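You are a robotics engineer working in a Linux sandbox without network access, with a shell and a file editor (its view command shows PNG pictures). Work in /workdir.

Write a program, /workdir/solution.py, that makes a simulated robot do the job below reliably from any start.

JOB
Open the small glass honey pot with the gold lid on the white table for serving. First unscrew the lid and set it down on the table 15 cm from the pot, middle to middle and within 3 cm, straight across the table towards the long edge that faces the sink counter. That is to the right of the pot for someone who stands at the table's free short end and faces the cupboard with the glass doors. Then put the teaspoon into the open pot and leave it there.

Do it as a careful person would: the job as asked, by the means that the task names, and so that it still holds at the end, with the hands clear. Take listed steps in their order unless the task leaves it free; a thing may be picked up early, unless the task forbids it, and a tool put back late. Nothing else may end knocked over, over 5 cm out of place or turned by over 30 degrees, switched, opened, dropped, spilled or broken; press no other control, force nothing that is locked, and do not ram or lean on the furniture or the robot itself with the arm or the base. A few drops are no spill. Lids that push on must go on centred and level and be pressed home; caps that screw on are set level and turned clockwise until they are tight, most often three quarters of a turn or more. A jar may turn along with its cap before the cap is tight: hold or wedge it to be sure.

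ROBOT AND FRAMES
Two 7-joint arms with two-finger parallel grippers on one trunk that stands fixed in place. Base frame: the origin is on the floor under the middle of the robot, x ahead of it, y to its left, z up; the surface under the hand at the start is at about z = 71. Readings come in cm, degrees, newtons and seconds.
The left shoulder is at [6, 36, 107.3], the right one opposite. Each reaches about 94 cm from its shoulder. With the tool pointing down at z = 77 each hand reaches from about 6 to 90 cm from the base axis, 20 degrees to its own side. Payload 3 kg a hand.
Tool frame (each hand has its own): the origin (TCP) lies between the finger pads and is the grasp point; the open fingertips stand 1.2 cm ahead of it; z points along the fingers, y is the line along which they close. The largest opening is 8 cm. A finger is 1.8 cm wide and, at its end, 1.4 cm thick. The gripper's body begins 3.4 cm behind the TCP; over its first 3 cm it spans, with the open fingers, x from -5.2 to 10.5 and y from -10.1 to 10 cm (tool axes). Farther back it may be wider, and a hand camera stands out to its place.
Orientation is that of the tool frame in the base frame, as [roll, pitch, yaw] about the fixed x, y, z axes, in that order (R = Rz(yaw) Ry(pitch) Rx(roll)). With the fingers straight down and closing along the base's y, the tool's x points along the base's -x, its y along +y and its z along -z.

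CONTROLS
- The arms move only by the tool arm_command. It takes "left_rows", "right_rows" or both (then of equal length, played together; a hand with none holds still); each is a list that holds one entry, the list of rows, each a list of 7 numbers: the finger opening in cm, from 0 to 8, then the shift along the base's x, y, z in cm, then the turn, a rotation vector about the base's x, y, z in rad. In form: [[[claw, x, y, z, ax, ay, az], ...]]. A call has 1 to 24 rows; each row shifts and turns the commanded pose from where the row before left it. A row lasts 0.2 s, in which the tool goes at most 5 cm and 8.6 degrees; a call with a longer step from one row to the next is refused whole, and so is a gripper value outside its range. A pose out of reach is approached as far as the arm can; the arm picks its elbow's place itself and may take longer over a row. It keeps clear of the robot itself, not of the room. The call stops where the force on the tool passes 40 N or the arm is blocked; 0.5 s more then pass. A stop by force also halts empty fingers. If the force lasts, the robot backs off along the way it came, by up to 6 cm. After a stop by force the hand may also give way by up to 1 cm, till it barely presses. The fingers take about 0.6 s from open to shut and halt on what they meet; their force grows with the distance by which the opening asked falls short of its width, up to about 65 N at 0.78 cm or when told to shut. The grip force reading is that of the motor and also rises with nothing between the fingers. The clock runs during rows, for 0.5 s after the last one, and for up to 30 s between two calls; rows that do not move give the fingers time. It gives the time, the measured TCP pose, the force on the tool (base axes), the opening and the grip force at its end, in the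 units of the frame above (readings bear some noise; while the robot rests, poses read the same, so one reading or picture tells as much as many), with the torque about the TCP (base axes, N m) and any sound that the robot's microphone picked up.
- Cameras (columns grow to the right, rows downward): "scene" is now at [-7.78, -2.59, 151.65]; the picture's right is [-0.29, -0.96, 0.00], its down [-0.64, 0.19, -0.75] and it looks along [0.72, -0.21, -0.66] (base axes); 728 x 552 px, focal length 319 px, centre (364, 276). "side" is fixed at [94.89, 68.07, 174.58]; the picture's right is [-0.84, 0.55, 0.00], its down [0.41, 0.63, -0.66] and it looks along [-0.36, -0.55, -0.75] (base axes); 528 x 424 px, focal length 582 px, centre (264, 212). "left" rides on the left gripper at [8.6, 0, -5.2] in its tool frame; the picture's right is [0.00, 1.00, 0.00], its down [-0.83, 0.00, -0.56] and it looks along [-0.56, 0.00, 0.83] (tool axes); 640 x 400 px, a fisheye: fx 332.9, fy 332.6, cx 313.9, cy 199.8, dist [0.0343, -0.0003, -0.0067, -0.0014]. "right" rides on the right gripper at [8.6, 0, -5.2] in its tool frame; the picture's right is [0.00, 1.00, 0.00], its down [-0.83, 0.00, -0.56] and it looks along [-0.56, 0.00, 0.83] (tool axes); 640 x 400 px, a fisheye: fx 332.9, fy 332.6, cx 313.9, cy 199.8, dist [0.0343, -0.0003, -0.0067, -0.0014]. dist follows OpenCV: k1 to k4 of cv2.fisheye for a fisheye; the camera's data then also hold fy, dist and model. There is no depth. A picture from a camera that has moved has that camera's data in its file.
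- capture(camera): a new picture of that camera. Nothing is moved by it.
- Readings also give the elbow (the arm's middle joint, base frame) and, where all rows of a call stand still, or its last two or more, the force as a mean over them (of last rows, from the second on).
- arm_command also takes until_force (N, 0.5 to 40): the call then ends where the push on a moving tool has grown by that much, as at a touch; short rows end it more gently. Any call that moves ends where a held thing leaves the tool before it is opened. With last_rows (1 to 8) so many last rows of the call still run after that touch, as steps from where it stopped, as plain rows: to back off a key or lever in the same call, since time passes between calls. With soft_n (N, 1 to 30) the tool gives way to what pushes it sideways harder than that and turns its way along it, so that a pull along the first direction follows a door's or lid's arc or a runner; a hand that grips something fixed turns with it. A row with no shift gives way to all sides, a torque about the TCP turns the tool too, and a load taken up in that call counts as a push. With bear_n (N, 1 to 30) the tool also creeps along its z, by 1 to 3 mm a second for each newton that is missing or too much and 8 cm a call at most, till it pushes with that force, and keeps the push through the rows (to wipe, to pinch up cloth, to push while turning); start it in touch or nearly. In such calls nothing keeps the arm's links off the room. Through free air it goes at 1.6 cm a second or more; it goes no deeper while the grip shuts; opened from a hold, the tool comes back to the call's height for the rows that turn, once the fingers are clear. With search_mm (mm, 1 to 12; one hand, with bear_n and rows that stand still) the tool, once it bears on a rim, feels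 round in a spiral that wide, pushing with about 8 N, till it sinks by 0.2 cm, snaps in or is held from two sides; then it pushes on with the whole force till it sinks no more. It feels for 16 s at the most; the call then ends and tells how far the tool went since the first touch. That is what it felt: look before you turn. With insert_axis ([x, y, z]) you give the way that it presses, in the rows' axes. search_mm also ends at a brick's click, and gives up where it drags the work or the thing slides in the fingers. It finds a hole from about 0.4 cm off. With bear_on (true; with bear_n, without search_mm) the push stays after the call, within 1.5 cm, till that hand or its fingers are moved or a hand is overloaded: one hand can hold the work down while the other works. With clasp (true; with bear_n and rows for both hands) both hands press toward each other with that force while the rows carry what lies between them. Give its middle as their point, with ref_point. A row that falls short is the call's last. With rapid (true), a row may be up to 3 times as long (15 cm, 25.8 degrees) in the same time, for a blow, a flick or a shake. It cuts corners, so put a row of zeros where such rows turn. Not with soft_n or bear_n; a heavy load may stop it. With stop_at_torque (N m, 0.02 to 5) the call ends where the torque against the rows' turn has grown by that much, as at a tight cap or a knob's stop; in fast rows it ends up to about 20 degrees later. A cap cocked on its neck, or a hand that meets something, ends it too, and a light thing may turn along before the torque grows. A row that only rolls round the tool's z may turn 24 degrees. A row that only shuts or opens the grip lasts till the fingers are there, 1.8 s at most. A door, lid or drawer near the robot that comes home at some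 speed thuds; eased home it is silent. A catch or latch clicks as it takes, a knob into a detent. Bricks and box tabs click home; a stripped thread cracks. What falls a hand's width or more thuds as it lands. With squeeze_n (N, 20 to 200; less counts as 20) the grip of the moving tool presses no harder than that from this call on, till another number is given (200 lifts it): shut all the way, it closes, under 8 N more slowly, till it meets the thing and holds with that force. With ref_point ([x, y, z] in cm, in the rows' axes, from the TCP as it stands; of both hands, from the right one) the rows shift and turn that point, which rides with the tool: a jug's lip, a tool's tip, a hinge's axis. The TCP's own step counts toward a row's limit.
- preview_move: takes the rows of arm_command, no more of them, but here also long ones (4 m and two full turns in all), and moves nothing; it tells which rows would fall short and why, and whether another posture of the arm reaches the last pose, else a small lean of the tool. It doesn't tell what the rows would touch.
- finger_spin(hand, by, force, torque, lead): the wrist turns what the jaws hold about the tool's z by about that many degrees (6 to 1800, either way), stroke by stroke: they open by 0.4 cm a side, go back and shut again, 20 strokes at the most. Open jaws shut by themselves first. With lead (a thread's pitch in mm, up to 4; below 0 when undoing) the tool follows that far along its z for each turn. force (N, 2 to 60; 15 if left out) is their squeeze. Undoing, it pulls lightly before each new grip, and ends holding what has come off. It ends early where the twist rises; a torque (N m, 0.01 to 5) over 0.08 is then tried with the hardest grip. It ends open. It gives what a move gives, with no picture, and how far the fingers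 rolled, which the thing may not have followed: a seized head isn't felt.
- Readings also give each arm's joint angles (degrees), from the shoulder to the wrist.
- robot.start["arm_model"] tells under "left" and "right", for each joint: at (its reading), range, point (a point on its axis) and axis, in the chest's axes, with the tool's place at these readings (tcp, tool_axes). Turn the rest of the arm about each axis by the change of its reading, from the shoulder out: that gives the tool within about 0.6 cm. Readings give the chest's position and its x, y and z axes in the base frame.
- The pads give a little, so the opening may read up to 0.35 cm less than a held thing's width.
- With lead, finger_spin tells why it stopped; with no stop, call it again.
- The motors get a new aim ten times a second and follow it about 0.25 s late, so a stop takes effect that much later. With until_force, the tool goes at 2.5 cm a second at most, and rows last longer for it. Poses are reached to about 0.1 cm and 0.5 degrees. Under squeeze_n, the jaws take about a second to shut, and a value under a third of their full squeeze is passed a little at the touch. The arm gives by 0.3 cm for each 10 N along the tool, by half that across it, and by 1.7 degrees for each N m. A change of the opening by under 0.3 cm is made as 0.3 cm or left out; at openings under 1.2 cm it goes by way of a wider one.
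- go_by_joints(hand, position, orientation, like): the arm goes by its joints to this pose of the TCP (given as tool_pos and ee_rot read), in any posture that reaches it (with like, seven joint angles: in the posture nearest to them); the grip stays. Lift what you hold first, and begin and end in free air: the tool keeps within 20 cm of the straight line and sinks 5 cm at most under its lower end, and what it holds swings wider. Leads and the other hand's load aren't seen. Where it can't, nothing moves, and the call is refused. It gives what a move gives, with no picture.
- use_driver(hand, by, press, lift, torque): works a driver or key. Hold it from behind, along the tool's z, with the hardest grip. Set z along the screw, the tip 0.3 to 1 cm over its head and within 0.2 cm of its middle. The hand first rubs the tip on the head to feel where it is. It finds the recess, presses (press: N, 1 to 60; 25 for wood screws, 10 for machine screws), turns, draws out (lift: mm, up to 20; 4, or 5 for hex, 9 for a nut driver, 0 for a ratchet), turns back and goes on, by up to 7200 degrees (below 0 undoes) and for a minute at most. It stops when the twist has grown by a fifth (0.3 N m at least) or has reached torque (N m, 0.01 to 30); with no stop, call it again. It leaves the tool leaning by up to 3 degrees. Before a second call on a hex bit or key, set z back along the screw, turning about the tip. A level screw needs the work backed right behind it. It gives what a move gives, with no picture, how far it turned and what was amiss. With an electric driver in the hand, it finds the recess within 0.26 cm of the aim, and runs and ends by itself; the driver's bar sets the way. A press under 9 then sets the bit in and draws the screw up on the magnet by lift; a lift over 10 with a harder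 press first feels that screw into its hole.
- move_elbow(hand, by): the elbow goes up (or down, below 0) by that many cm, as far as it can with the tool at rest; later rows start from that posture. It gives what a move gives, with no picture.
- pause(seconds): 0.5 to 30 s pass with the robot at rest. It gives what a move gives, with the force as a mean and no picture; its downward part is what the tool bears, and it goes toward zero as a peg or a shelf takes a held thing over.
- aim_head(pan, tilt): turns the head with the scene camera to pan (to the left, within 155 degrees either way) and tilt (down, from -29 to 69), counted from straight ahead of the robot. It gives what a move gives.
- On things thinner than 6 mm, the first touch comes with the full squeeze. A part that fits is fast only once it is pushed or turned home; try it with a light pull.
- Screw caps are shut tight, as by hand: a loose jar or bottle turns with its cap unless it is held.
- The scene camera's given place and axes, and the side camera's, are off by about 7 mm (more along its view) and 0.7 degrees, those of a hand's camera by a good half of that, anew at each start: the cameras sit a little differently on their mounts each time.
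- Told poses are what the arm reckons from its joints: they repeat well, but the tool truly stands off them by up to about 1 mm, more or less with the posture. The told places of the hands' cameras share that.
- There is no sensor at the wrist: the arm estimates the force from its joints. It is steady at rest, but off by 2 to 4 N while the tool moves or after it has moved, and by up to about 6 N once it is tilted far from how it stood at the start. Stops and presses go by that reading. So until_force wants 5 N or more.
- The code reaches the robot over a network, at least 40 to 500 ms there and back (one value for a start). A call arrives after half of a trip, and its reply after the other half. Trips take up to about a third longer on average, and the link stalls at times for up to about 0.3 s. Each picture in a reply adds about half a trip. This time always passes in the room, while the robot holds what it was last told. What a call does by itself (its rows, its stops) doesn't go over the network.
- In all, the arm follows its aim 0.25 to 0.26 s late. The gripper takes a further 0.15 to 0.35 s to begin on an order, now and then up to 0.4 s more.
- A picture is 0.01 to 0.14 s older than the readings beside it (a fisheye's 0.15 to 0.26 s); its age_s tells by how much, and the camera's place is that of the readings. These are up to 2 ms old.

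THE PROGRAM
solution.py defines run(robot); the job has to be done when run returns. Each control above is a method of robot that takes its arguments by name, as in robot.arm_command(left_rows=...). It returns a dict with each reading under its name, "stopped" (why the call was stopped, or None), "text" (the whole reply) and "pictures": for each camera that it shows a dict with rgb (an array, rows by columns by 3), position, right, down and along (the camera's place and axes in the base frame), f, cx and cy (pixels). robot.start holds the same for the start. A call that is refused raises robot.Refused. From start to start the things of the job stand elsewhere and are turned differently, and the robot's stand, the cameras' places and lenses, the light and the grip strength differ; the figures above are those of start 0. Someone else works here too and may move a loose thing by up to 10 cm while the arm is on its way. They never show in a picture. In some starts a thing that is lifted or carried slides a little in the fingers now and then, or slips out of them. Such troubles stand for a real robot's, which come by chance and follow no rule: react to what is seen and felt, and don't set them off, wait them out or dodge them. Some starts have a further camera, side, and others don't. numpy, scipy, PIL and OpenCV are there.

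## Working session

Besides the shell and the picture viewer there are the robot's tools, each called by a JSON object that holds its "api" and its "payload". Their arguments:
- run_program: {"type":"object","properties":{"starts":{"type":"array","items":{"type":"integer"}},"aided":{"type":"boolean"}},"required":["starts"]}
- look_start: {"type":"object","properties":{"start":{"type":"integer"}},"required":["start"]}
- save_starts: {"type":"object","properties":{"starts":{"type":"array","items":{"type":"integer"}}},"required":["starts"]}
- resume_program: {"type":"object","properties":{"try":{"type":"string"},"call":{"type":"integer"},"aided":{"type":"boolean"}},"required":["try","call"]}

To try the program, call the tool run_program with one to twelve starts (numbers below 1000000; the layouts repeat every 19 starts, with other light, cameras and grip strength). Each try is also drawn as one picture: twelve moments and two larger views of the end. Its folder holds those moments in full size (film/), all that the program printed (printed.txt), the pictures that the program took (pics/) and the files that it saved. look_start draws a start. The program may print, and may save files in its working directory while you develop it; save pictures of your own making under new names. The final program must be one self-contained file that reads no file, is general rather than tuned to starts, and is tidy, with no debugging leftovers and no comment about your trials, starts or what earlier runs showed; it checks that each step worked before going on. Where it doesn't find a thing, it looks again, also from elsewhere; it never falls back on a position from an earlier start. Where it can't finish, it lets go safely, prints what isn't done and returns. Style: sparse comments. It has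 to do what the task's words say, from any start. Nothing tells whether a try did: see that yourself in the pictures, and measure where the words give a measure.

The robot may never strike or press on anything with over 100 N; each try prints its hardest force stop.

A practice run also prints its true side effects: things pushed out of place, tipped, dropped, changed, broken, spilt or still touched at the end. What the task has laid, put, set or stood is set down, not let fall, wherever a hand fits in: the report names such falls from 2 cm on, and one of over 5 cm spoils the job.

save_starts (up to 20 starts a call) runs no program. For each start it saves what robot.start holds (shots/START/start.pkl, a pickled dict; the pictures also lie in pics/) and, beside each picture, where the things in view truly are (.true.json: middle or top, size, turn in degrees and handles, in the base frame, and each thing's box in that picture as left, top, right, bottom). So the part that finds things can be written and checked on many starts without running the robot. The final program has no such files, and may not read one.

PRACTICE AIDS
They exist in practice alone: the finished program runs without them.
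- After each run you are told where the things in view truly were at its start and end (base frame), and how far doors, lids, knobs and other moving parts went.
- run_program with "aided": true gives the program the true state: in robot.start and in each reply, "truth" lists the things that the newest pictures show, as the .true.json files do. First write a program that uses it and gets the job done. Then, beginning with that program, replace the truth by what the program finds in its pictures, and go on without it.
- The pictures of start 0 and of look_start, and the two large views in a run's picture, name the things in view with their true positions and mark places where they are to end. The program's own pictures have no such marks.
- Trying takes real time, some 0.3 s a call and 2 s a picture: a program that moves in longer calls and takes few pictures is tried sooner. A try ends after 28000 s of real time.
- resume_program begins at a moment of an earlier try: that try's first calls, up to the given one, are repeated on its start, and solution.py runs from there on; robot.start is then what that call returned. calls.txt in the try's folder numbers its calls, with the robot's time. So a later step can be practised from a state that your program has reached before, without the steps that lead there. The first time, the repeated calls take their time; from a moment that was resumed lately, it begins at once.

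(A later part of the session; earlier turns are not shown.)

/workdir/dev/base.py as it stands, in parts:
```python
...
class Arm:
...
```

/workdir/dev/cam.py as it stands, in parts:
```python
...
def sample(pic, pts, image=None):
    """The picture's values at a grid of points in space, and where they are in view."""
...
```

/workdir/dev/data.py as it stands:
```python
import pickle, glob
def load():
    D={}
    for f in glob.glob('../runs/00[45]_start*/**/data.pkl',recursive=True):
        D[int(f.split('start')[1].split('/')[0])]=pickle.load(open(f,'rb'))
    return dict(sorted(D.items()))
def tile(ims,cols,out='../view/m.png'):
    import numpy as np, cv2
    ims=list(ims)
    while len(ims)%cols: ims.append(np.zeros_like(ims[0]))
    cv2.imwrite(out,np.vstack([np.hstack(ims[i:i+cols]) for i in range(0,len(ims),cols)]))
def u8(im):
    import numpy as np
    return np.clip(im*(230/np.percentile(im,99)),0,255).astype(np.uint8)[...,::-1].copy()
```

View /workdir/view/m.png

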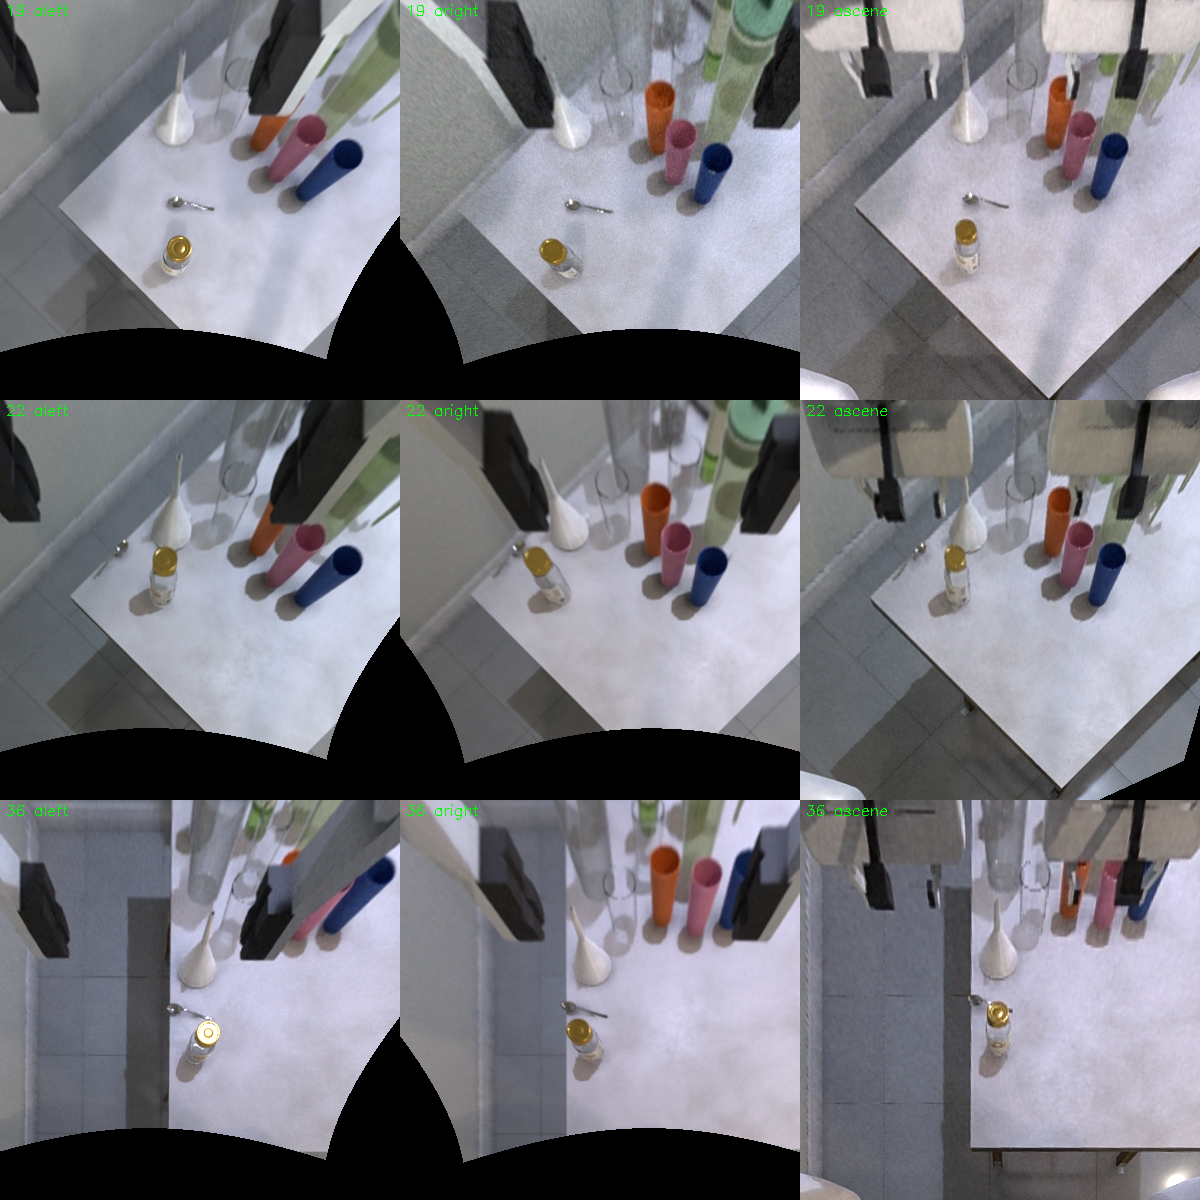

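```bash
cd /workdir/dev && cat > t5.py <<'EOF'
for f in ('base','cam','see1'): exec(open(f+'.py').read())
from data import *
import sys
D=load()
ims=[]
x,y=np.meshgrid(np.arange(220,0,-.75),np.arange(90,-135,-.75),indexing='ij')
G=np.stack([x,y,0*x+71],-1)
for s in D:
    d=D[s]
    for k in ('ascene',):
        pic=d[k]
        im,seen=sample(pic,G); im=u8(im*seen[...,None])
        cv2.putText(im,f'{s} {k}',(5,15),0,.5,(0,255,0))
        ims.append(im)
tile(ims,5)
EOF
python3 t5.py; cat exp4.py; python3 -c "
import json;print(json.dumps(json.load(open('/workdir/shots/0/pics/000_scene.true.json')))[:1500])"
```

```text
def thing(b, name):
    for t in b.now.get("truth", []):
        if t["name"] == name and "centre" in t:
            return t

def show(b, tag, r=None, s="right"):
    n = b.now
    t = thing(b, "teaspoon")
    loc = t and b.rot(s).T @ (np.array(t["centre"]) - b.pos(s))
    print(tag, r and r["stopped"] and r["stopped"][:60], f"{n[s+'_tool_pos']} F {n[s+'_contact_force']} w {n[s+'_gripper_width']}", t and (t["centre"], t["yaw"], t["tilt"], t["foot_top_z"]), loc)

def run(robot):
    np.set_printoptions(precision=2, suppress=True)
    b = Bot(robot)
    s = "right"
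    b.move("left", [50, 35, 105])
    first = True
    for lean, u in ((30, -3.6), (40, -3.6), (20, -3.6), (30, -4.6)):
        b.picture("scene")
        t = thing(b, "teaspoon")
        c, az = np.array(t["centre"]), t["yaw"]
        R = tool_frame(az, lean, True)
        tip = R @ [-0.9, 0, 1.2]
        g = c + heading(az) * u; g[2] = TABLE
        p = g - tip
        if first:
            a = b.arm[s]
            q, ok = a.ik(p + UP * 15, R, np.radians([[30, 20, 10, 110, 0, 50, -170], [30, 20, 10, 110, 0, 50, 100]]))
            print(np.degrees(q), ok)
            b.swing(s, p + UP * 15, R, q[0])
            first = False
        b.claw[s] = 2.6
        b.move(s, p + UP * 4, R)
        b.picture(s)
        b.move(s, p + UP * 0.6, R, step=1.5)
        show(b, f"lean {lean} u {u} model z {p[2]:.2f} pre")
        r = b.move(s, p - UP * 0.8, R, step=0.1, until_force=6)
        show(b, "touch", r)
        p = b.pos(s)
        show(b, "grip", b.grip(s, 0))
        show(b, "lift", b.move(s, p + UP * 5, R, step=1))
        b.picture(s)
        b.move(s, p + UP * 18, R)
        R2 = tool_frame(az + 180, 90 - lean, False)
        R3 = tool_frame(az + 180 - 100, 90 - lean, False)
        mid = Rot.from_rotvec(UP * math.radians(-100)).as_matrix() @ R
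        show(b, "yaw", b.move(s, p + UP * 18 + [4, -8, 0], mid))
        show(b, "upright", b.move(s, None, R3))
        print(b.now[s + "_joint angles"])
        b.picture(s)
        b.picture("scene")
        show(b, "seen")
        b.move(s, None, mid)
        b.move(s, p + UP * 18, R)
        b.move(s, p + UP * 1, R)
        b.move(s, p + UP * 0.1, R, step=0.5)
        show(b, "open", b.grip(s, 2.6))
        b.move(s, p + UP * 8, R)
{"time_s": 0.0, "things": [{"name": "honey jar", "centre": [60.2, 8.1, 75.8], "size": [7.0, 7.0, 9.6], "yaw": -135.0, "tilt": 0, "foot_top_z": [71.0, 80.6], "box": [253, 320, 280, 349]}, {"name": "lid", "centre": [60.2, 8.1, 80.2], "size": [6.0, 5.9, 1.4], "yaw": -135.0, "tilt": 0, "foot_top_z": [79.5, 80.9], "box": [252, 312, 273, 330]}, {"name": "work table", "top": [119.2, -39.2, 71.0], "size": [55.0, 170.0], "yaw": -135.0}, {"name": "teaspoon", "centre": [77.6, 2.8, 71.7], "size": [14.0, 2.9, 1.4], "yaw": 83.0, "tilt": 0, "foot_top_z": [71.0, 72.4], "handles": [[77.4, 0.9, 71.7]], "box": [259, 295, 300, 302]}, {"name": "honey jar", "top": [60.2, 8.1, 71.4], "size": [4.8, 4.8], "yaw": -135.0}, {"name": "plastic cup", "centre": [82.0, -31.0, 76.0], "size": [7.4, 7.2, 10.0], "yaw": -135.0, "tilt": 0, "foot_top_z": [71.0, 81.0], "box": [357, 247, 377, 278]}, {"name": "plastic cup", "centre": [87.6, -22.5, 76.0], "size": [7.4, 7.2, 10.0], "yaw": -95.0, "tilt": 0, "foot_top_z": [71.0, 81.0], "box": [331, 242, 351, 273]}]}
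```

View /workdir/view/m.png

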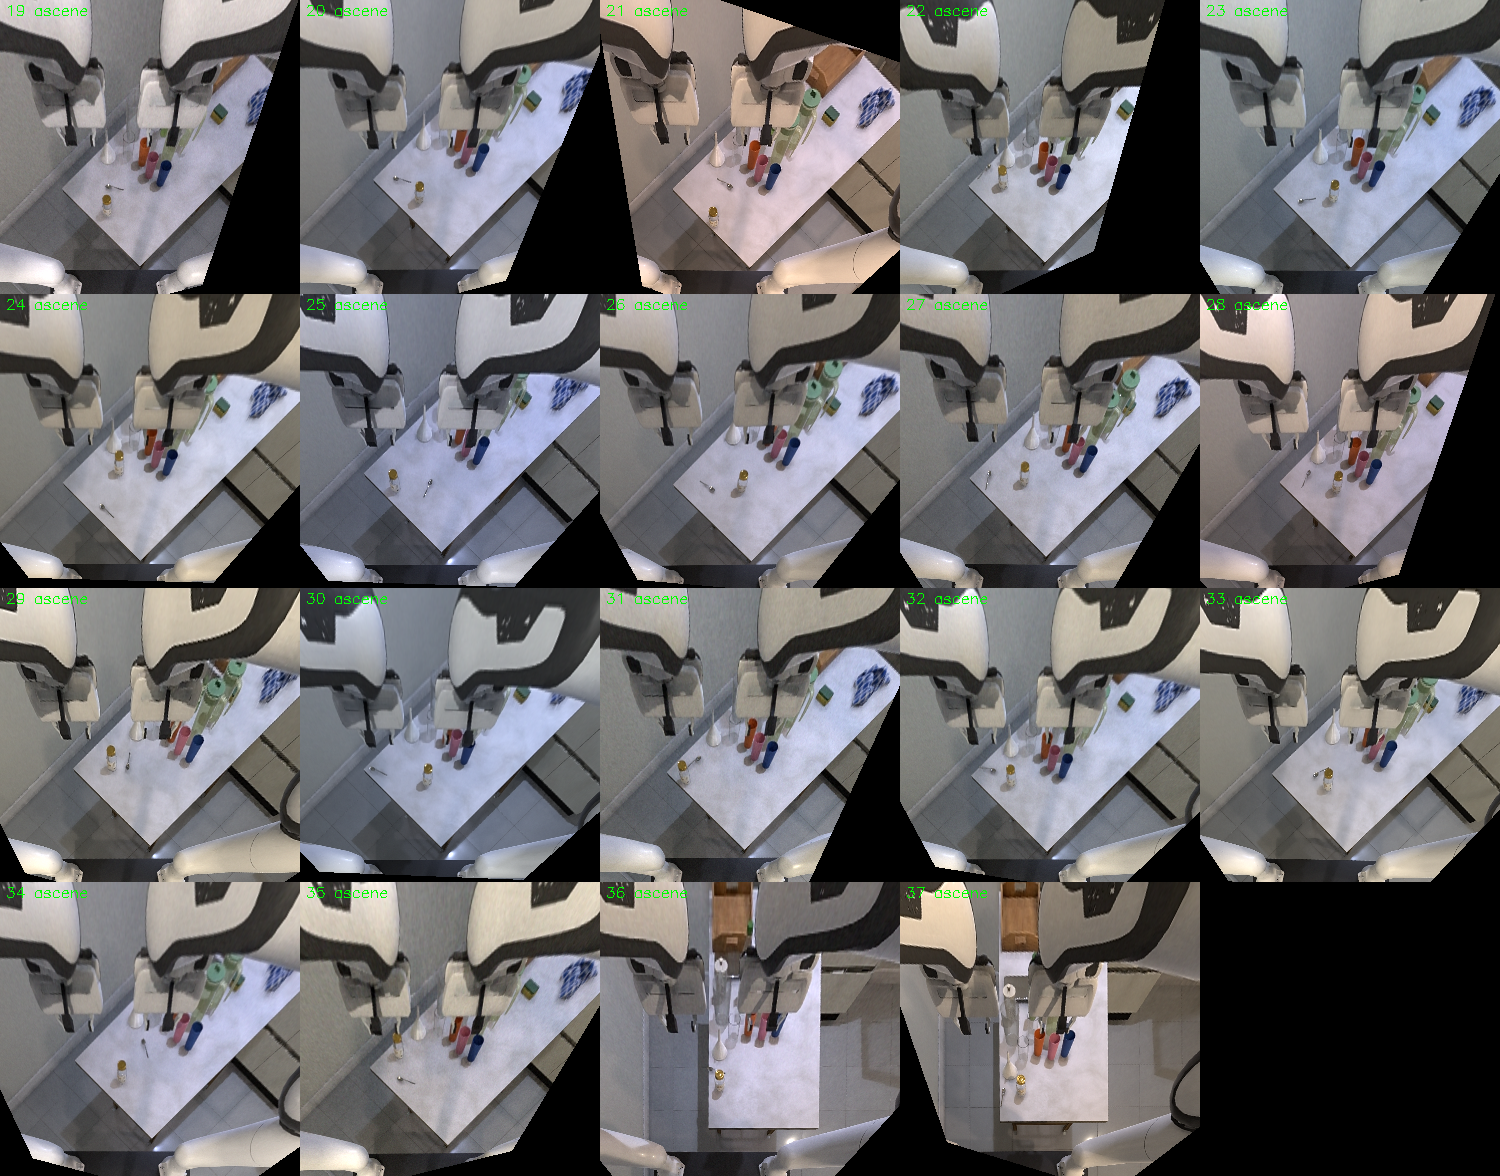

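```bash
cd /workdir/dev && cat > /tmp/a.py <<'EOF'
for f in ('base','cam','see1'): exec(open(f+'.py').read())
import pickle
np.set_printoptions(precision=2,suppress=True,linewidth=200)
st=pickle.load(open('../shots/0/start.pkl','rb'))
for s in ('left','right'):
    a=Arm(st,s); print(np.degrees(a.lim).T); print(a.point); print(a.axis); print(a.tcp)
for i in range(19):
    st=pickle.load(open(f'../shots/{i}/start.pkl','rb'))
    print(i,st['left_tool_pos'],st['left_ee_rot'],st['right_tool_pos'],st['right_ee_rot'],st.get('head pan, tilt'), list(st['pictures']), round(st['pictures']['scene']['f']))
print([k for k in st])
EOF
python3 /tmp/a.py; find ../runs/009_start81 -name log.txt | xargs head -5; cat ../tools_truth.py
```

```text
[[-164.  -99. -164.    6. -164.  -33. -209.]
 [ 164.   99.  164.  174.  164.  179.  119.]]
[[  5.96  35.99 107.3 ]
 [  5.96  35.99 107.3 ]
 [ -3.63  36.48 137.41]
 [  4.19  35.62 139.91]
 [ 39.32  32.21 122.7 ]
 [ 39.32  32.21 122.7 ]
 [ 48.08  31.4  111.99]]
[[ 0.    0.   -1.  ]
 [ 0.05  1.    0.  ]
 [ 0.3  -0.02 -0.95]
 [ 0.1   0.99  0.02]
 [-0.78  0.07  0.62]
 [ 0.09  1.   -0.  ]
 [ 0.    0.    1.  ]]
[ 48.08  31.4  101.99]
[[-164.  -99. -164.    6. -164.  -33. -209.]
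 [ 164.   99.  164.  174.  164.  179.  119.]]
[[  5.98 -36.01 107.3 ]
 [  5.98 -36.01 107.3 ]
 [ 11.23 -34.63 138.43]
 [ 18.84 -31.79 137.02]
 [ 55.38 -18.17 132.36]
 [ 55.38 -18.17 132.36]
 [ 63.61 -15.07 121.66]]
[[ 0.    0.    1.  ]
 [-0.25  0.97  0.  ]
 [ 0.17  0.04  0.99]
 [-0.35  0.94  0.02]
 [ 0.89  0.33 -0.32]
 [-0.35  0.94  0.  ]
 [-0.   -0.   -1.  ]]
[ 63.6  -15.07 111.66]
0 [48.1, 31.4, 102.0] [-180.0, 0.0, -180.0] [63.63, -15.06, 111.68] [-180.0, 0.0, 180.0] [-16.7, 41.6] ['scene', 'right', 'left', 'side'] 319
1 [50.84, 24.61, 101.96] [-180.0, 0.0, 180.0] [55.92, -23.11, 111.81] [-180.0, -0.1, -180.0] [-13.9, 48.5] ['scene', 'right', 'left', 'side'] 314
2 [57.76, 28.03, 110.29] [180.0, 0.0, 180.0] [59.06, -18.61, 105.05] [180.0, 0.0, -180.0] [2.0, 47.8] ['scene', 'right', 'left', 'side'] 283
3 [59.47, 30.53, 111.18] [179.9, 0.0, -179.9] [52.73, -8.74, 104.11] [-180.0, 0.0, -179.9] [11.5, 40.1] ['scene', 'right', 'left', 'side'] 289
4 [50.31, 12.27, 108.01] [180.0, 0.0, 180.0] [51.77, -22.54, 104.4] [-180.0, 0.0, 179.9] [-16.2, 50.8] ['scene', 'right', 'left', 'side'] 309
5 [53.92, 24.95, 110.36] [180.0, -0.1, -179.9] [53.86, -18.95, 106.76] [-180.0, 0.0, -179.9] [-7.7, 45.4] ['scene', 'right', 'left', 'side'] 301
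6 [57.25, 29.34, 108.61] [180.0, 0.0, 179.9] [58.33, -15.6, 106.69] [180.0, 0.0, 180.0] [22.2, 40.0] ['scene', 'right', 'left', 'side'] 284
7 [48.18, 5.47, 102.33] [179.9, 0.0, 179.8] [44.75, -30.96, 110.58] [180.0, 0.0, 180.0] [8.7, 52.3] ['scene', 'right', 'left', 'side'] 307
8 [63.82, 27.16, 104.2] [-180.0, 0.0, -180.0] [50.56, -18.88, 105.13] [-180.0, 0.0, 180.0] [-12.9, 50.7] ['scene', 'right', 'left', 'side'] 326
9 [57.41, 17.78, 104.36] [180.0, 0.0, -180.0] [52.25, -26.75, 111.17] [-180.0, 0.0, -179.9] [-6.9, 51.8] ['scene', 'right', 'left', 'side'] 303
10 [56.36, 21.58, 104.92] [180.0, 0.0, -179.9] [58.06, -28.83, 112.18] [180.0, 0.0, -179.9] [-11.6, 47.7] ['scene', 'right', 'left', 'side'] 370
11 [53.47, 22.88, 106.33] [180.0, 0.1, -179.8] [50.35, -19.26, 110.33] [180.0, 0.0, 180.0] [14.5, 48.6] ['scene', 'right', 'left', 'side'] 358
12 [46.44, 45.17, 103.08] [-180.0, 0.0, 179.9] [53.43, -3.73, 108.53] [180.0, 0.0, -180.0] [17.2, 50.1] ['scene', 'right', 'left', 'side'] 339
13 [59.34, 31.36, 109.04] [-180.0, 0.0, 179.9] [56.17, -13.85, 104.98] [180.0, 0.0, 180.0] [-6.2, 55.6] ['scene', 'right', 'left', 'side'] 337
14 [58.53, 22.27, 108.5] [180.0, 0.0, -179.9] [50.86, -25.58, 104.42] [180.0, 0.0, -180.0] [18.3, 49.3] ['scene', 'right', 'left', 'side'] 286
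15 [60.12, 19.37, 105.48] [-179.9, -0.1, -179.8] [61.52, -30.41, 104.59] [180.0, 0.0, 180.0] [-1.8, 50.1] ['scene', 'right', 'left', 'side'] 274
16 [51.76, 33.01, 105.98] [180.0, 0.0, -179.9] [61.33, -10.85, 109.87] [-180.0, 0.0, -180.0] [5.0, 42.8] ['scene', 'right', 'left', 'side'] 371
17 [46.29, 22.86, 106.89] [-180.0, 0.0, 180.0] [57.77, -19.45, 106.16] [-180.0, 0.0, -180.0] [-28.6, 65.1] ['scene', 'right', 'left', 'side'] 284
18 [49.75, 17.58, 109.22] [180.0, 0.0, 180.0] [48.3, -24.96, 112.29] [180.0, 0.0, -180.0] [-2.4, 57.1] ['scene', 'right', 'left', 'side'] 368
['stopped', 'text', 'clock', 'left_tool_pos', 'left_ee_rot', 'left_contact_force', 'left_wrist_torque', 'left_gripper_width', 'left_gripper_force', 'left_joint angles', 'left_elbow', 'right_tool_pos', 'right_ee_rot', 'right_contact_force', 'right_wrist_torque', 'right_gripper_width', 'right_gripper_force', 'right_joint angles', 'right_elbow', 'chest position', 'chest axes', 'head pan, tilt', 'pictures', 'arm_model']
grip None 6.91 [85.52  0.31 76.48] [17.2, 80.8, 8.1, 49.5, 138.1, 39.7, 23.7]
0 3.0 None [68.08 -3.99 77.08] 6.91 [-1.6, 1.6, -0.3] [68.1, -4.3, 76.1] -164.0 3 [-0.96  0.08  0.37]
1 2.7 None [84.04 -0.07 76.91] 6.91 [-2.9, 1.2, 3.8] [84.2, -0.3, 75.9] -138.0 3 [-0.99  0.05  0.34]
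2 2.8 None [68.02 -4.   76.91] 6.91 [0.9, 1.2, 6.0] [68.1, -4.3, 75.9] -163.0 3 [-0.99  0.04  0.37]
3 2.7 None [83.81 -0.03 76.94] 6.91 [-4.7, -0.9, 6.4] [84.0, -0.3, 75.9] -139.0 3 [-1.01  0.05  0.4 ]
import json, pickle, glob, numpy as np
def truth(s):
    T={}
    for f in sorted(glob.glob(f'shots/{s}/pics/*.true.json')):
        for t in json.load(open(f))['things']:
            k=t['name']+('_top' if 'top' in t else '')
            if k=='plastic cup': k+=str(t['centre'][:2])
            T.setdefault(k,t)
    return T
if __name__=='__main__':
  for s in range(19):
    T=truth(s); st=pickle.load(open(f'shots/{s}/start.pkl','rb'))
    print(s, list(st['pictures']), 'L',st['left_tool_pos'],st['left_ee_rot'],'R',st['right_tool_pos'],st['right_ee_rot'], st['head pan, tilt'], st['chest position'])
    for k,t in T.items():
        print('    ',k,t.get('centre',t.get('top')),t['size'],t['yaw'],t.get('handles',''))
```

```bash
mkdir -p /workdir/src && cd /workdir/src && cat > a_base.py <<'EOF'
"""Opens the honey pot, sets its lid down beside it and stands the teaspoon in it."""
import math

import cv2
import numpy as np
from scipy import ndimage
from scipy.optimize import least_squares
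from scipy.spatial.transform import Rotation as Rot

SIDES = ("left", "right")
OTHER = {"left": "right", "right": "left"}
UP = np.array([0.0, 0.0, 1.0])

TABLE = 71.0
POT_R, POT_H, POT_FLOOR, RIM_R = 3.5, 9.6, 0.4, 2.55
LID_R, LID_H, LID_TOP, LID_AWAY = 2.87, 1.36, 9.9, 15.0


def unit(v):
    v = np.asarray(v, float)
    return v / np.linalg.norm(v, axis=-1, keepdims=True)


def heading(degrees):
    a = np.radians(degrees)
    return np.stack([np.cos(a), np.sin(a), 0 * a], -1)


def bearing(v):
    v = np.asarray(v, float)
    return np.degrees(np.arctan2(v[..., 1], v[..., 0]))


def wrap(degrees):
    return (degrees + 180) % 360 - 180


def gap(a, b):
    return np.linalg.norm(np.asarray(a, float)[..., :2] - np.asarray(b, float)[..., :2], axis=-1)


def pose(xy, z, azimuth, lean=0.0, roll=0.0):
    """x, y, z of the TCP, the azimuth of the hand's camera side, the lean of the fingers
    from straight down towards that side, and the roll about that level direction."""
    xy = np.asarray(xy, float)
    return np.stack(np.broadcast_arrays(xy[..., 0], xy[..., 1], z, azimuth, lean, roll), -1).astype(float)


def axes_of(poses):
    poses = np.asarray(poses, float)
    azimuth, lean, roll = poses.reshape(-1, 6)[:, 3:].T
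    R = Rot.from_euler("yxz", np.stack([-lean, roll, azimuth], 1), degrees=True).as_matrix() * [1, -1, -1]
    return R.reshape(poses.shape[:-1] + (3, 3))


def moved(poses, shift):
    shift = np.asarray(shift, float)
    return poses + np.concatenate([shift, 0 * shift], -1)


class Arm:
    def __init__(self, start, side):
        model = start["arm_model"][side]
        axes = np.array(start["chest axes"], float).T
        origin = np.array(start["chest position"], float)
        self.q0 = np.radians(model["at"])
        self.low, self.high = np.radians(model["range"]).T
        self.point = np.array(model["point"], float) @ axes.T + origin
        self.axis = unit(np.array(model["axis"], float) @ axes.T)
        self.tcp = axes @ np.array(model["tcp"], float) + origin
        self.R0 = Rot.from_matrix(axes @ np.array(model["tool_axes"], float).T).as_matrix()
        self.K = np.array([np.cross(np.eye(3), a) for a in self.axis])
        self.shoulder = self.point[0]

    def fk(self, q):
        """For rows of joint angles: the TCP, the tool's axes, the joints' points and their axes."""
        d = np.atleast_2d(q) - self.q0
        R, t = np.tile(np.eye(3), (len(d), 1, 1)), np.zeros((len(d), 3))
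        points, axes = np.empty((2, len(d), 7, 3))
        for j, K in enumerate(self.K):
            points[:, j], axes[:, j] = R @ self.point[j] + t, R @ self.axis[j]
            R = R @ (np.eye(3) + np.sin(d[:, j, None, None]) * K + (1 - np.cos(d[:, j, None, None])) * (K @ K))
            t = points[:, j] - R @ self.point[j]
        return R @ self.tcp + t, R @ self.R0, points, axes

    def ik(self, p, R, q, steps):
        """Damped least squares from the seeds q. The last joint is left unlimited."""
        low, high = self.low + 0.07, self.high - 0.07
        low[3], low[6], high[6] = math.radians(33), -99, 99
        for step in range(steps + 1):
            P, Q, points, axes = self.fk(q)
            error = np.concatenate([(p - P) / 30, Rot.from_matrix(R @ Q.transpose(0, 2, 1)).as_rotvec()], 1)
            if step == steps:
                return q, np.linalg.norm(error, axis=1) < 0.01, points
            J = np.concatenate([np.cross(axes, P[:, None] - points) / 30, axes], 2)
            dq = (J @ np.linalg.solve(J.transpose(0, 2, 1) @ J + 0.003 * np.eye(6), error[..., None]))[..., 0]
            q = np.clip(q + dq * np.minimum(1, 0.5 / (np.abs(dq).max(1, keepdims=True) + 1e-9)), low, high)
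EOF
cp ../dev/cam.py b_cam.py
cat > x_collect.py <<'EOF'

def run(robot):
    import pickle
    now = dict(robot.start)
    rows = {}
    for s, sg in (("left", 1), ("right", -1)):
        t = pose([52, 17 * sg], 110, 180, -12)
        R = Rot.from_euler("xyz", now[s + "_ee_rot"], degrees=True).as_matrix()
        d = np.r_[t[:3] - now[s + "_tool_pos"], Rot.from_matrix(axes_of(t) @ R.T).as_rotvec()]
        rows[s + "_rows"] = [[[8.0, *map(float, d / 8)]] * 8]
    now.update(robot.arm_command(**rows))
    print(now["stopped"])
    now.update(robot.aim_head(pan=-5, tilt=48))
    D = {"start": dict(robot.start)}
    truth = {}
    for c in ("left", "right", "scene"):
        r = robot.capture(camera=c)
        now.update(r)
        D[c] = r["pictures"][c]
        for t in r["truth"]:
            truth[t["name"] + ("_top" if "top" in t else "") + (str(t["centre"]) if "cup" in t["name"] else "")] = t
    D["now"] = {k: v for k, v in now.items() if k != "pictures"}
    D["truth"] = truth
    pickle.dump(D, open("survey.pkl", "wb"))
EOF
cat a_base.py x_collect.py > ../solution.py
```

```text
(no output)
```

{"api": "run_program", "payload": {"starts": [38,39,40,41,42,44,45,46,47,48], "aided": true}}

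```text
start 38: the program ran to its end; ended at 4 s after 5 calls; force stops 0; side effects: none; picture: runs/010_start38/film.png
truly, at the start (base frame, cm): honey jar middle [60.2, 8.1, 75.8], turned -135.0 degrees; lid middle [60.2, 8.1, 80.2], turned -135.0 degrees; work table top [119.2, -39.2, 71.0], turned -135.0 degrees; teaspoon middle [77.6, 2.8, 71.7], turned 83.0 degrees; honey jar top [60.2, 8.1, 71.4], turned -135.0 degrees; plastic cup middle [82.0, -31.0, 76.0], turned -135.0 degrees; plastic cup middle [87.6, -22.5, 76.0], turned -95.0 degrees
truly, at the end (base frame, cm): honey jar middle [60.2, 8.1, 75.8], turned -135.0 degrees; lid middle [60.2, 8.1, 80.2], turned -135.0 degrees; work table top [119.2, -39.2, 71.0], turned -135.0 degrees; teaspoon middle [77.6, 2.8, 71.7], turned 83.0 degrees; honey jar top [60.2, 8.1, 71.4], turned -135.0 degrees
None

start 39: the program ran to its end; ended at 4 s after 5 calls; force stops 0; side effects: none; picture: runs/010_start39/film.png
truly, at the start (base frame, cm): honey jar middle [69.0, 0.4, 75.8], turned -135.0 degrees; lid middle [69.0, 0.4, 80.2], turned -135.0 degrees; work table top [126.2, -46.3, 71.0], turned -135.0 degrees; teaspoon middle [83.4, 13.3, 71.7], turned 81.0 degrees; honey jar top [69.0, 0.4, 71.4], turned -135.0 degrees
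truly, at the end (base frame, cm): honey jar middle [69.0, 0.4, 75.8], turned -135.0 degrees; lid middle [69.0, 0.4, 80.2], turned -135.0 degrees; work table top [126.2, -46.3, 71.0], turned -135.0 degrees; teaspoon middle [83.4, 13.3, 71.7], turned 81.0 degrees; honey jar top [69.0, 0.4, 71.4], turned -135.0 degrees
None

start 40: the program ran to its end; ended at 6 s after 5 calls; force stops 0; side effects: none; picture: runs/010_start40/film.png
truly, at the start (base frame, cm): honey jar middle [52.7, 4.0, 75.8], turned -135.0 degrees; lid middle [52.7, 4.0, 80.2], turned -135.0 degrees; teaspoon middle [82.0, -3.7, 71.7], turned -124.0 degrees; honey jar top [52.7, 4.0, 71.4], turned -135.0 degrees; plastic cup middle [80.6, -36.8, 76.0], turned -135.0 degrees; plastic cup middle [86.3, -28.3, 76.0], turned -95.0 degrees; jug lid middle [99.7, -41.7, 88.2], turned -35.0 degrees; plastic cup middle [95.5, -23.3, 76.0], turned -55.0 degrees
truly, at the end (base frame, cm): honey jar middle [52.7, 4.0, 75.8], turned -135.0 degrees; lid middle [52.7, 4.0, 80.2], turned -135.0 degrees; work table top [119.2, -46.3, 71.0], turned -135.0 degrees; teaspoon middle [82.0, -3.7, 71.7], turned -124.0 degrees
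None

start 41: the program ran to its end; ended at 4 s after 5 calls; force stops 0; side effects: none; picture: runs/010_start41/film.png
truly, at the start (base frame, cm): honey jar middle [81.2, 11.8, 75.8], turned -135.0 degrees; lid middle [81.2, 11.8, 80.2], turned -135.0 degrees; work table top [122.7, -42.8, 71.0], turned -135.0 degrees; teaspoon middle [91.0, 26.8, 71.7], turned -47.0 degrees; honey jar top [81.2, 11.8, 71.4], turned -135.0 degrees; plastic cup middle [80.8, -29.8, 76.0], turned -135.0 degrees; plastic cup middle [86.4, -21.3, 76.0], turned -95.0 degrees
truly, at the end (base frame, cm): honey jar middle [81.2, 11.8, 75.8], turned -135.0 degrees; lid middle [81.2, 11.8, 80.2], turned -135.0 degrees; work table top [122.7, -42.8, 71.0], turned -135.0 degrees; teaspoon middle [91.0, 26.8, 71.7], turned -47.0 degrees; honey jar top [81.2, 11.8, 71.4], turned -135.0 degrees
None

start 42: the program ran to its end; ended at 4 s after 5 calls; force stops 0; side effects: none; picture: runs/010_start42/film.png
truly, at the start (base frame, cm): honey jar middle [70.6, -9.4, 75.8], turned -135.0 degrees; lid middle [70.6, -9.4, 80.2], turned -135.0 degrees; work table top [119.2, -46.3, 71.0], turned -135.0 degrees; teaspoon middle [69.1, 10.1, 71.7], turned 106.0 degrees; honey jar top [70.6, -9.4, 71.4], turned -135.0 degrees; plastic cup middle [82.5, -38.6, 76.0], turned -135.0 degrees
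truly, at the end (base frame, cm): honey jar middle [70.6, -9.4, 75.8], turned -135.0 degrees; lid middle [70.6, -9.4, 80.2], turned -135.0 degrees; work table top [119.2, -46.3, 71.0], turned -135.0 degrees; teaspoon middle [69.1, 10.1, 71.7], turned 106.0 degrees; honey jar top [70.6, -9.4, 71.4], turned -135.0 degrees
None

start 44: the program ran to its end; ended at 7 s after 5 calls; force stops 0; side effects: none; picture: runs/010_start44/film.png
truly, at the start (base frame, cm): honey jar middle [73.7, 18.2, 75.8], turned -135.0 degrees; lid middle [73.7, 18.2, 80.2], turned -135.0 degrees; teaspoon middle [73.4, -5.1, 71.7], turned -26.0 degrees; honey jar top [73.7, 18.2, 71.4], turned -135.0 degrees
truly, at the end (base frame, cm): honey jar middle [73.7, 18.2, 75.8], turned -135.0 degrees; lid middle [73.7, 18.2, 80.2], turned -135.0 degrees; teaspoon middle [73.4, -5.1, 71.7], turned -26.0 degrees; honey jar top [73.7, 18.2, 71.4], turned -135.0 degrees
None

start 45: the program ran to its end; ended at 4 s after 5 calls; force stops 0; side effects: none; picture: runs/010_start45/film.png
truly, at the start (base frame, cm): honey jar middle [73.1, -15.7, 75.8], turned -135.0 degrees; lid middle [73.1, -15.7, 80.2], turned -135.0 degrees; work table top [119.2, -46.3, 71.0], turned -135.0 degrees; teaspoon middle [75.7, 9.6, 71.7], turned -128.0 degrees; honey jar top [73.1, -15.7, 71.4], turned -135.0 degrees
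truly, at the end (base frame, cm): honey jar middle [73.1, -15.7, 75.8], turned -135.0 degrees; lid middle [73.1, -15.7, 80.2], turned -135.0 degrees; teaspoon middle [75.7, 9.6, 71.7], turned -128.0 degrees; honey jar top [73.1, -15.7, 71.4], turned -135.0 degrees
None

start 46: the program ran to its end; ended at 5 s after 5 calls; force stops 0; side effects: none; picture: runs/010_start46/film.png
truly, at the start (base frame, cm): honey jar middle [78.7, -2.3, 75.8], turned -135.0 degrees; lid middle [78.7, -2.3, 80.2], turned -135.0 degrees; teaspoon middle [79.0, 24.8, 71.7], turned -16.0 degrees; honey jar top [78.7, -2.3, 71.4], turned -135.0 degrees
truly, at the end (base frame, cm): honey jar middle [78.7, -2.3, 75.8], turned -135.0 degrees; lid middle [78.7, -2.3, 80.2], turned -135.0 degrees; teaspoon middle [79.0, 24.8, 71.7], turned -16.0 degrees; honey jar top [78.7, -2.3, 71.4], turned -135.0 degrees
None

start 47: the program ran to its end; ended at 4 s after 5 calls; force stops 0; side effects: none; picture: runs/010_start47/film.png
truly, at the start (base frame, cm): honey jar middle [74.3, -11.8, 75.8], turned -135.0 degrees; lid middle [74.3, -11.8, 80.2], turned -135.0 degrees; work table top [122.7, -49.8, 71.0], turned -135.0 degrees; teaspoon middle [82.5, 11.4, 71.7], turned -28.0 degrees; honey jar top [74.3, -11.8, 71.4], turned -135.0 degrees; plastic cup middle [80.8, -37.0, 76.0], turned -135.0 degrees
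truly, at the end (base frame, cm): honey jar middle [74.3, -11.8, 75.8], turned -135.0 degrees; lid middle [74.3, -11.8, 80.2], turned -135.0 degrees; work table top [122.7, -49.8, 71.0], turned -135.0 degrees; teaspoon middle [82.5, 11.4, 71.7], turned -28.0 degrees; honey jar top [74.3, -11.8, 71.4], turned -135.0 degrees
None

start 48: the program ran to its end; ended at 4 s after 5 calls; force stops 0; side effects: none; picture: runs/010_start48/film.png
truly, at the start (base frame, cm): honey jar middle [85.5, 5.7, 75.8], turned -135.0 degrees; lid middle [85.5, 5.7, 80.2], turned -135.0 degrees; work table top [126.2, -46.3, 71.0], turned -135.0 degrees; teaspoon middle [89.4, -6.4, 71.7], turned 172.0 degrees; honey jar top [85.5, 5.7, 71.4], turned -135.0 degrees
truly, at the end (base frame, cm): honey jar middle [85.5, 5.7, 75.8], turned -135.0 degrees; lid middle [85.5, 5.7, 80.2], turned -135.0 degrees; work table top [126.2, -46.3, 71.0], turned -135.0 degrees; teaspoon middle [89.4, -6.4, 71.7], turned 172.0 degrees; honey jar top [85.5, 5.7, 71.4], turned -135.0 degrees
None
```

{"api": "run_program", "payload": {"starts": [49,50,51,52,53,54,55,56,63], "aided": true}}

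```text
start 49: the program ran to its end; ended at 5 s after 5 calls; force stops 0; side effects: none; picture: runs/011_start49/film.png
truly, at the start (base frame, cm): honey jar middle [74.8, -5.4, 75.8], turned -135.0 degrees; lid middle [74.8, -5.4, 80.2], turned -135.0 degrees; work table top [126.2, -39.2, 71.0], turned -135.0 degrees; teaspoon middle [82.6, 31.0, 71.7], turned 70.0 degrees; honey jar top [74.8, -5.4, 71.4], turned -135.0 degrees
truly, at the end (base frame, cm): honey jar middle [74.8, -5.4, 75.8], turned -135.0 degrees; lid middle [74.8, -5.4, 80.2], turned -135.0 degrees; work table top [126.2, -39.2, 71.0], turned -135.0 degrees; teaspoon middle [82.6, 31.0, 71.7], turned 70.0 degrees; honey jar top [74.8, -5.4, 71.4], turned -135.0 degrees
None

start 50: the program ran to its end; ended at 4 s after 5 calls; force stops 0; side effects: none; picture: runs/011_start50/film.png
truly, at the start (base frame, cm): honey jar middle [74.9, 24.1, 75.8], turned -135.0 degrees; lid middle [74.9, 24.1, 80.2], turned -135.0 degrees; teaspoon middle [87.7, 18.8, 71.7], turned -58.0 degrees; honey jar top [74.9, 24.1, 71.4], turned -135.0 degrees
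truly, at the end (base frame, cm): honey jar middle [74.9, 24.1, 75.8], turned -135.0 degrees; lid middle [74.9, 24.1, 80.2], turned -135.0 degrees; work table top [122.7, -42.8, 71.0], turned -135.0 degrees; teaspoon middle [87.7, 18.8, 71.7], turned -58.0 degrees; honey jar top [74.9, 24.1, 71.4], turned -135.0 degrees
None

start 51: the program ran to its end; ended at 4 s after 5 calls; force stops 0; side effects: none; picture: runs/011_start51/film.png
truly, at the start (base frame, cm): honey jar middle [75.0, 7.6, 75.8], turned -135.0 degrees; lid middle [75.0, 7.6, 80.2], turned -135.0 degrees; work table top [122.7, -42.8, 71.0], turned -135.0 degrees; teaspoon middle [85.7, 26.0, 71.7], turned -108.0 degrees; honey jar top [75.0, 7.6, 71.4], turned -135.0 degrees; plastic cup middle [81.5, -30.5, 76.0], turned -135.0 degrees; plastic cup middle [87.1, -22.0, 76.0], turned -95.0 degrees
truly, at the end (base frame, cm): honey jar middle [75.0, 7.6, 75.8], turned -135.0 degrees; lid middle [75.0, 7.6, 80.2], turned -135.0 degrees; work table top [122.7, -42.8, 71.0], turned -135.0 degrees; teaspoon middle [85.7, 26.0, 71.7], turned -108.0 degrees; honey jar top [75.0, 7.6, 71.4], turned -135.0 degrees
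None

start 52: the program ran to its end; ended at 4 s after 5 calls; force stops 0; side effects: none; picture: runs/011_start52/film.png
truly, at the start (base frame, cm): honey jar middle [72.1, -3.7, 75.8], turned -135.0 degrees; lid middle [72.1, -3.7, 80.2], turned -135.0 degrees; teaspoon middle [82.7, 1.6, 71.7], turned 125.0 degrees; honey jar top [72.1, -3.7, 71.4], turned -135.0 degrees
truly, at the end (base frame, cm): honey jar middle [72.1, -3.7, 75.8], turned -135.0 degrees; lid middle [72.1, -3.7, 80.2], turned -135.0 degrees; teaspoon middle [82.7, 1.6, 71.7], turned 125.0 degrees; honey jar top [72.1, -3.7, 71.4], turned -135.0 degrees
None

start 53: the program ran to its end; ended at 4 s after 5 calls; force stops 0; side effects: none; picture: runs/011_start53/film.png
truly, at the start (base frame, cm): honey jar middle [70.6, -0.2, 75.8], turned -135.0 degrees; lid middle [70.6, -0.2, 80.2], turned -135.0 degrees; teaspoon middle [92.4, -17.3, 71.7], turned 19.0 degrees; honey jar top [70.6, -0.2, 71.4], turned -135.0 degrees
truly, at the end (base frame, cm): honey jar middle [70.6, -0.2, 75.8], turned -135.0 degrees; lid middle [70.6, -0.2, 80.2], turned -135.0 degrees; teaspoon middle [92.4, -17.3, 71.7], turned 19.0 degrees; honey jar top [70.6, -0.2, 71.4], turned -135.0 degrees
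None

start 54: the program ran to its end; ended at 4 s after 5 calls; force stops 0; side effects: none; picture: runs/011_start54/film.png
truly, at the start (base frame, cm): honey jar middle [90.4, 16.4, 75.8], turned -135.0 degrees; lid middle [90.4, 16.4, 80.2], turned -135.0 degrees; teaspoon middle [70.4, 11.4, 71.7], turned 76.0 degrees; honey jar top [90.4, 16.4, 71.4], turned -135.0 degrees
truly, at the end (base frame, cm): honey jar middle [90.4, 16.4, 75.8], turned -135.0 degrees; lid middle [90.4, 16.4, 80.2], turned -135.0 degrees; work table top [122.7, -42.8, 71.0], turned -135.0 degrees; teaspoon middle [70.4, 11.4, 71.7], turned 76.0 degrees; honey jar top [90.4, 16.4, 71.4], turned -135.0 degrees
None

start 55: the program ran to its end; ended at 4 s after 5 calls; force stops 0; side effects: none; picture: runs/011_start55/film.png
truly, at the start (base frame, cm): honey jar middle [64.9, 1.7, 75.8], turned -90.0 degrees; lid middle [64.9, 1.7, 80.2], turned -90.0 degrees; teaspoon middle [76.7, 4.1, 71.7], turned 77.0 degrees; honey jar top [64.9, 1.7, 71.4], turned -90.0 degrees
truly, at the end (base frame, cm): honey jar middle [64.9, 1.7, 75.8], turned -90.0 degrees; lid middle [64.9, 1.7, 80.2], turned -90.0 degrees; teaspoon middle [76.7, 4.1, 71.7], turned 77.0 degrees
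None

start 56: the program ran to its end; ended at 4 s after 5 calls; force stops 0; side effects: none; picture: runs/011_start56/film.png
truly, at the start (base frame, cm): honey jar middle [62.1, -1.4, 75.8], turned -90.0 degrees; lid middle [62.1, -1.4, 80.2], turned -90.0 degrees; work table top [127.0, -13.5, 71.0], turned -90.0 degrees; teaspoon middle [57.4, 12.7, 71.7], turned -12.0 degrees; honey jar top [62.1, -1.4, 71.4], turned -90.0 degrees
truly, at the end (base frame, cm): honey jar middle [62.1, -1.4, 75.8], turned -90.0 degrees; lid middle [62.1, -1.4, 80.2], turned -90.0 degrees; work table top [127.0, -13.5, 71.0], turned -90.0 degrees; teaspoon middle [57.4, 12.7, 71.7], turned -12.0 degrees; funnel middle [77.7, 7.0, 77.2], turned 0.0 degrees
None

start 63: the program ran to its end; ended at 4 s after 5 calls; force stops 0; side effects: none; picture: runs/011_start63/film.png
truly, at the start (base frame, cm): honey jar middle [73.7, 18.3, 75.8], turned -135.0 degrees; lid middle [73.7, 18.3, 80.2], turned -135.0 degrees; teaspoon middle [73.4, -5.1, 71.7], turned -26.0 degrees; honey jar top [73.7, 18.3, 71.4], turned -135.0 degrees
truly, at the end (base frame, cm): honey jar middle [73.7, 18.3, 75.8], turned -135.0 degrees; lid middle [73.7, 18.3, 80.2], turned -135.0 degrees; teaspoon middle [73.4, -5.1, 71.7], turned -26.0 degrees; honey jar top [73.7, 18.3, 71.4], turned -135.0 degrees
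None
```

```bash
cd /workdir/src && cp ../dev/data.py tdata.py && cat >> tdata.py <<'EOF'
def surveys():
    D={}
    for f in glob.glob('../runs/01[01]_start*/**/survey.pkl',recursive=True):
        D[int(f.split('start')[1].split('/')[0])]=pickle.load(open(f,'rb'))
    return dict(sorted(D.items()))
def lib(g,files=('a_base','b_cam','c_see','d_plan','e_job')):
    import os
    for f in files:
        if os.path.exists(f+'.py'): exec(compile(open(f+'.py').read(),f+'.py','exec'),g)
    g['np'].set_printoptions(precision=2,suppress=True,linewidth=200)
    g['tpose']=lambda n,h:(g['np'].array(n[h+'_tool_pos']), g['Rot'].from_euler('xyz',n[h+'_ee_rot'],degrees=True).as_matrix())
def views(g,d):
    out=[]
    for h in ('left','right'):
        e=g['mount_error']([(d['start']['pictures'][h],*g['tpose'](d['start'],h)),(d[h],*g['tpose'](d['now'],h))])
        if e is None: print('mount fail',h); e=g['np'].zeros(6)
        out.append(g['shifted'](d[h],*g['tpose'](d['now'],h),e))
    return out+[d['scene']]
EOF
sed -n '/^def blur/,$p' ../dev/see1.py | sed '/mount_error.last/d' > c_see.py
sed -i '1i\\n\nPAD_Y, PAD_Z = 4.97, 1.05\n\n' c_see.py
cat > t1.py <<'EOF'
from tdata import *
import sys
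lib(globals())
D=surveys()
ims=[]
x,y=np.meshgrid(np.arange(140,20,-.3),np.arange(60,-60,-.3),indexing='ij')
G=np.stack([x,y,0*x+71],-1)
for s in map(int,sys.argv[1:]):
    for pic in views(globals(),D[s]):
        im,seen=sample(pic,G); im=u8(im*seen[...,None])
        cv2.putText(im,f'{s}',(5,15),0,.5,(0,255,0))
        ims.append(im)
tile(ims,3)
EOF
python3 t1.py 41 54 56
```

```text
(no output)
```

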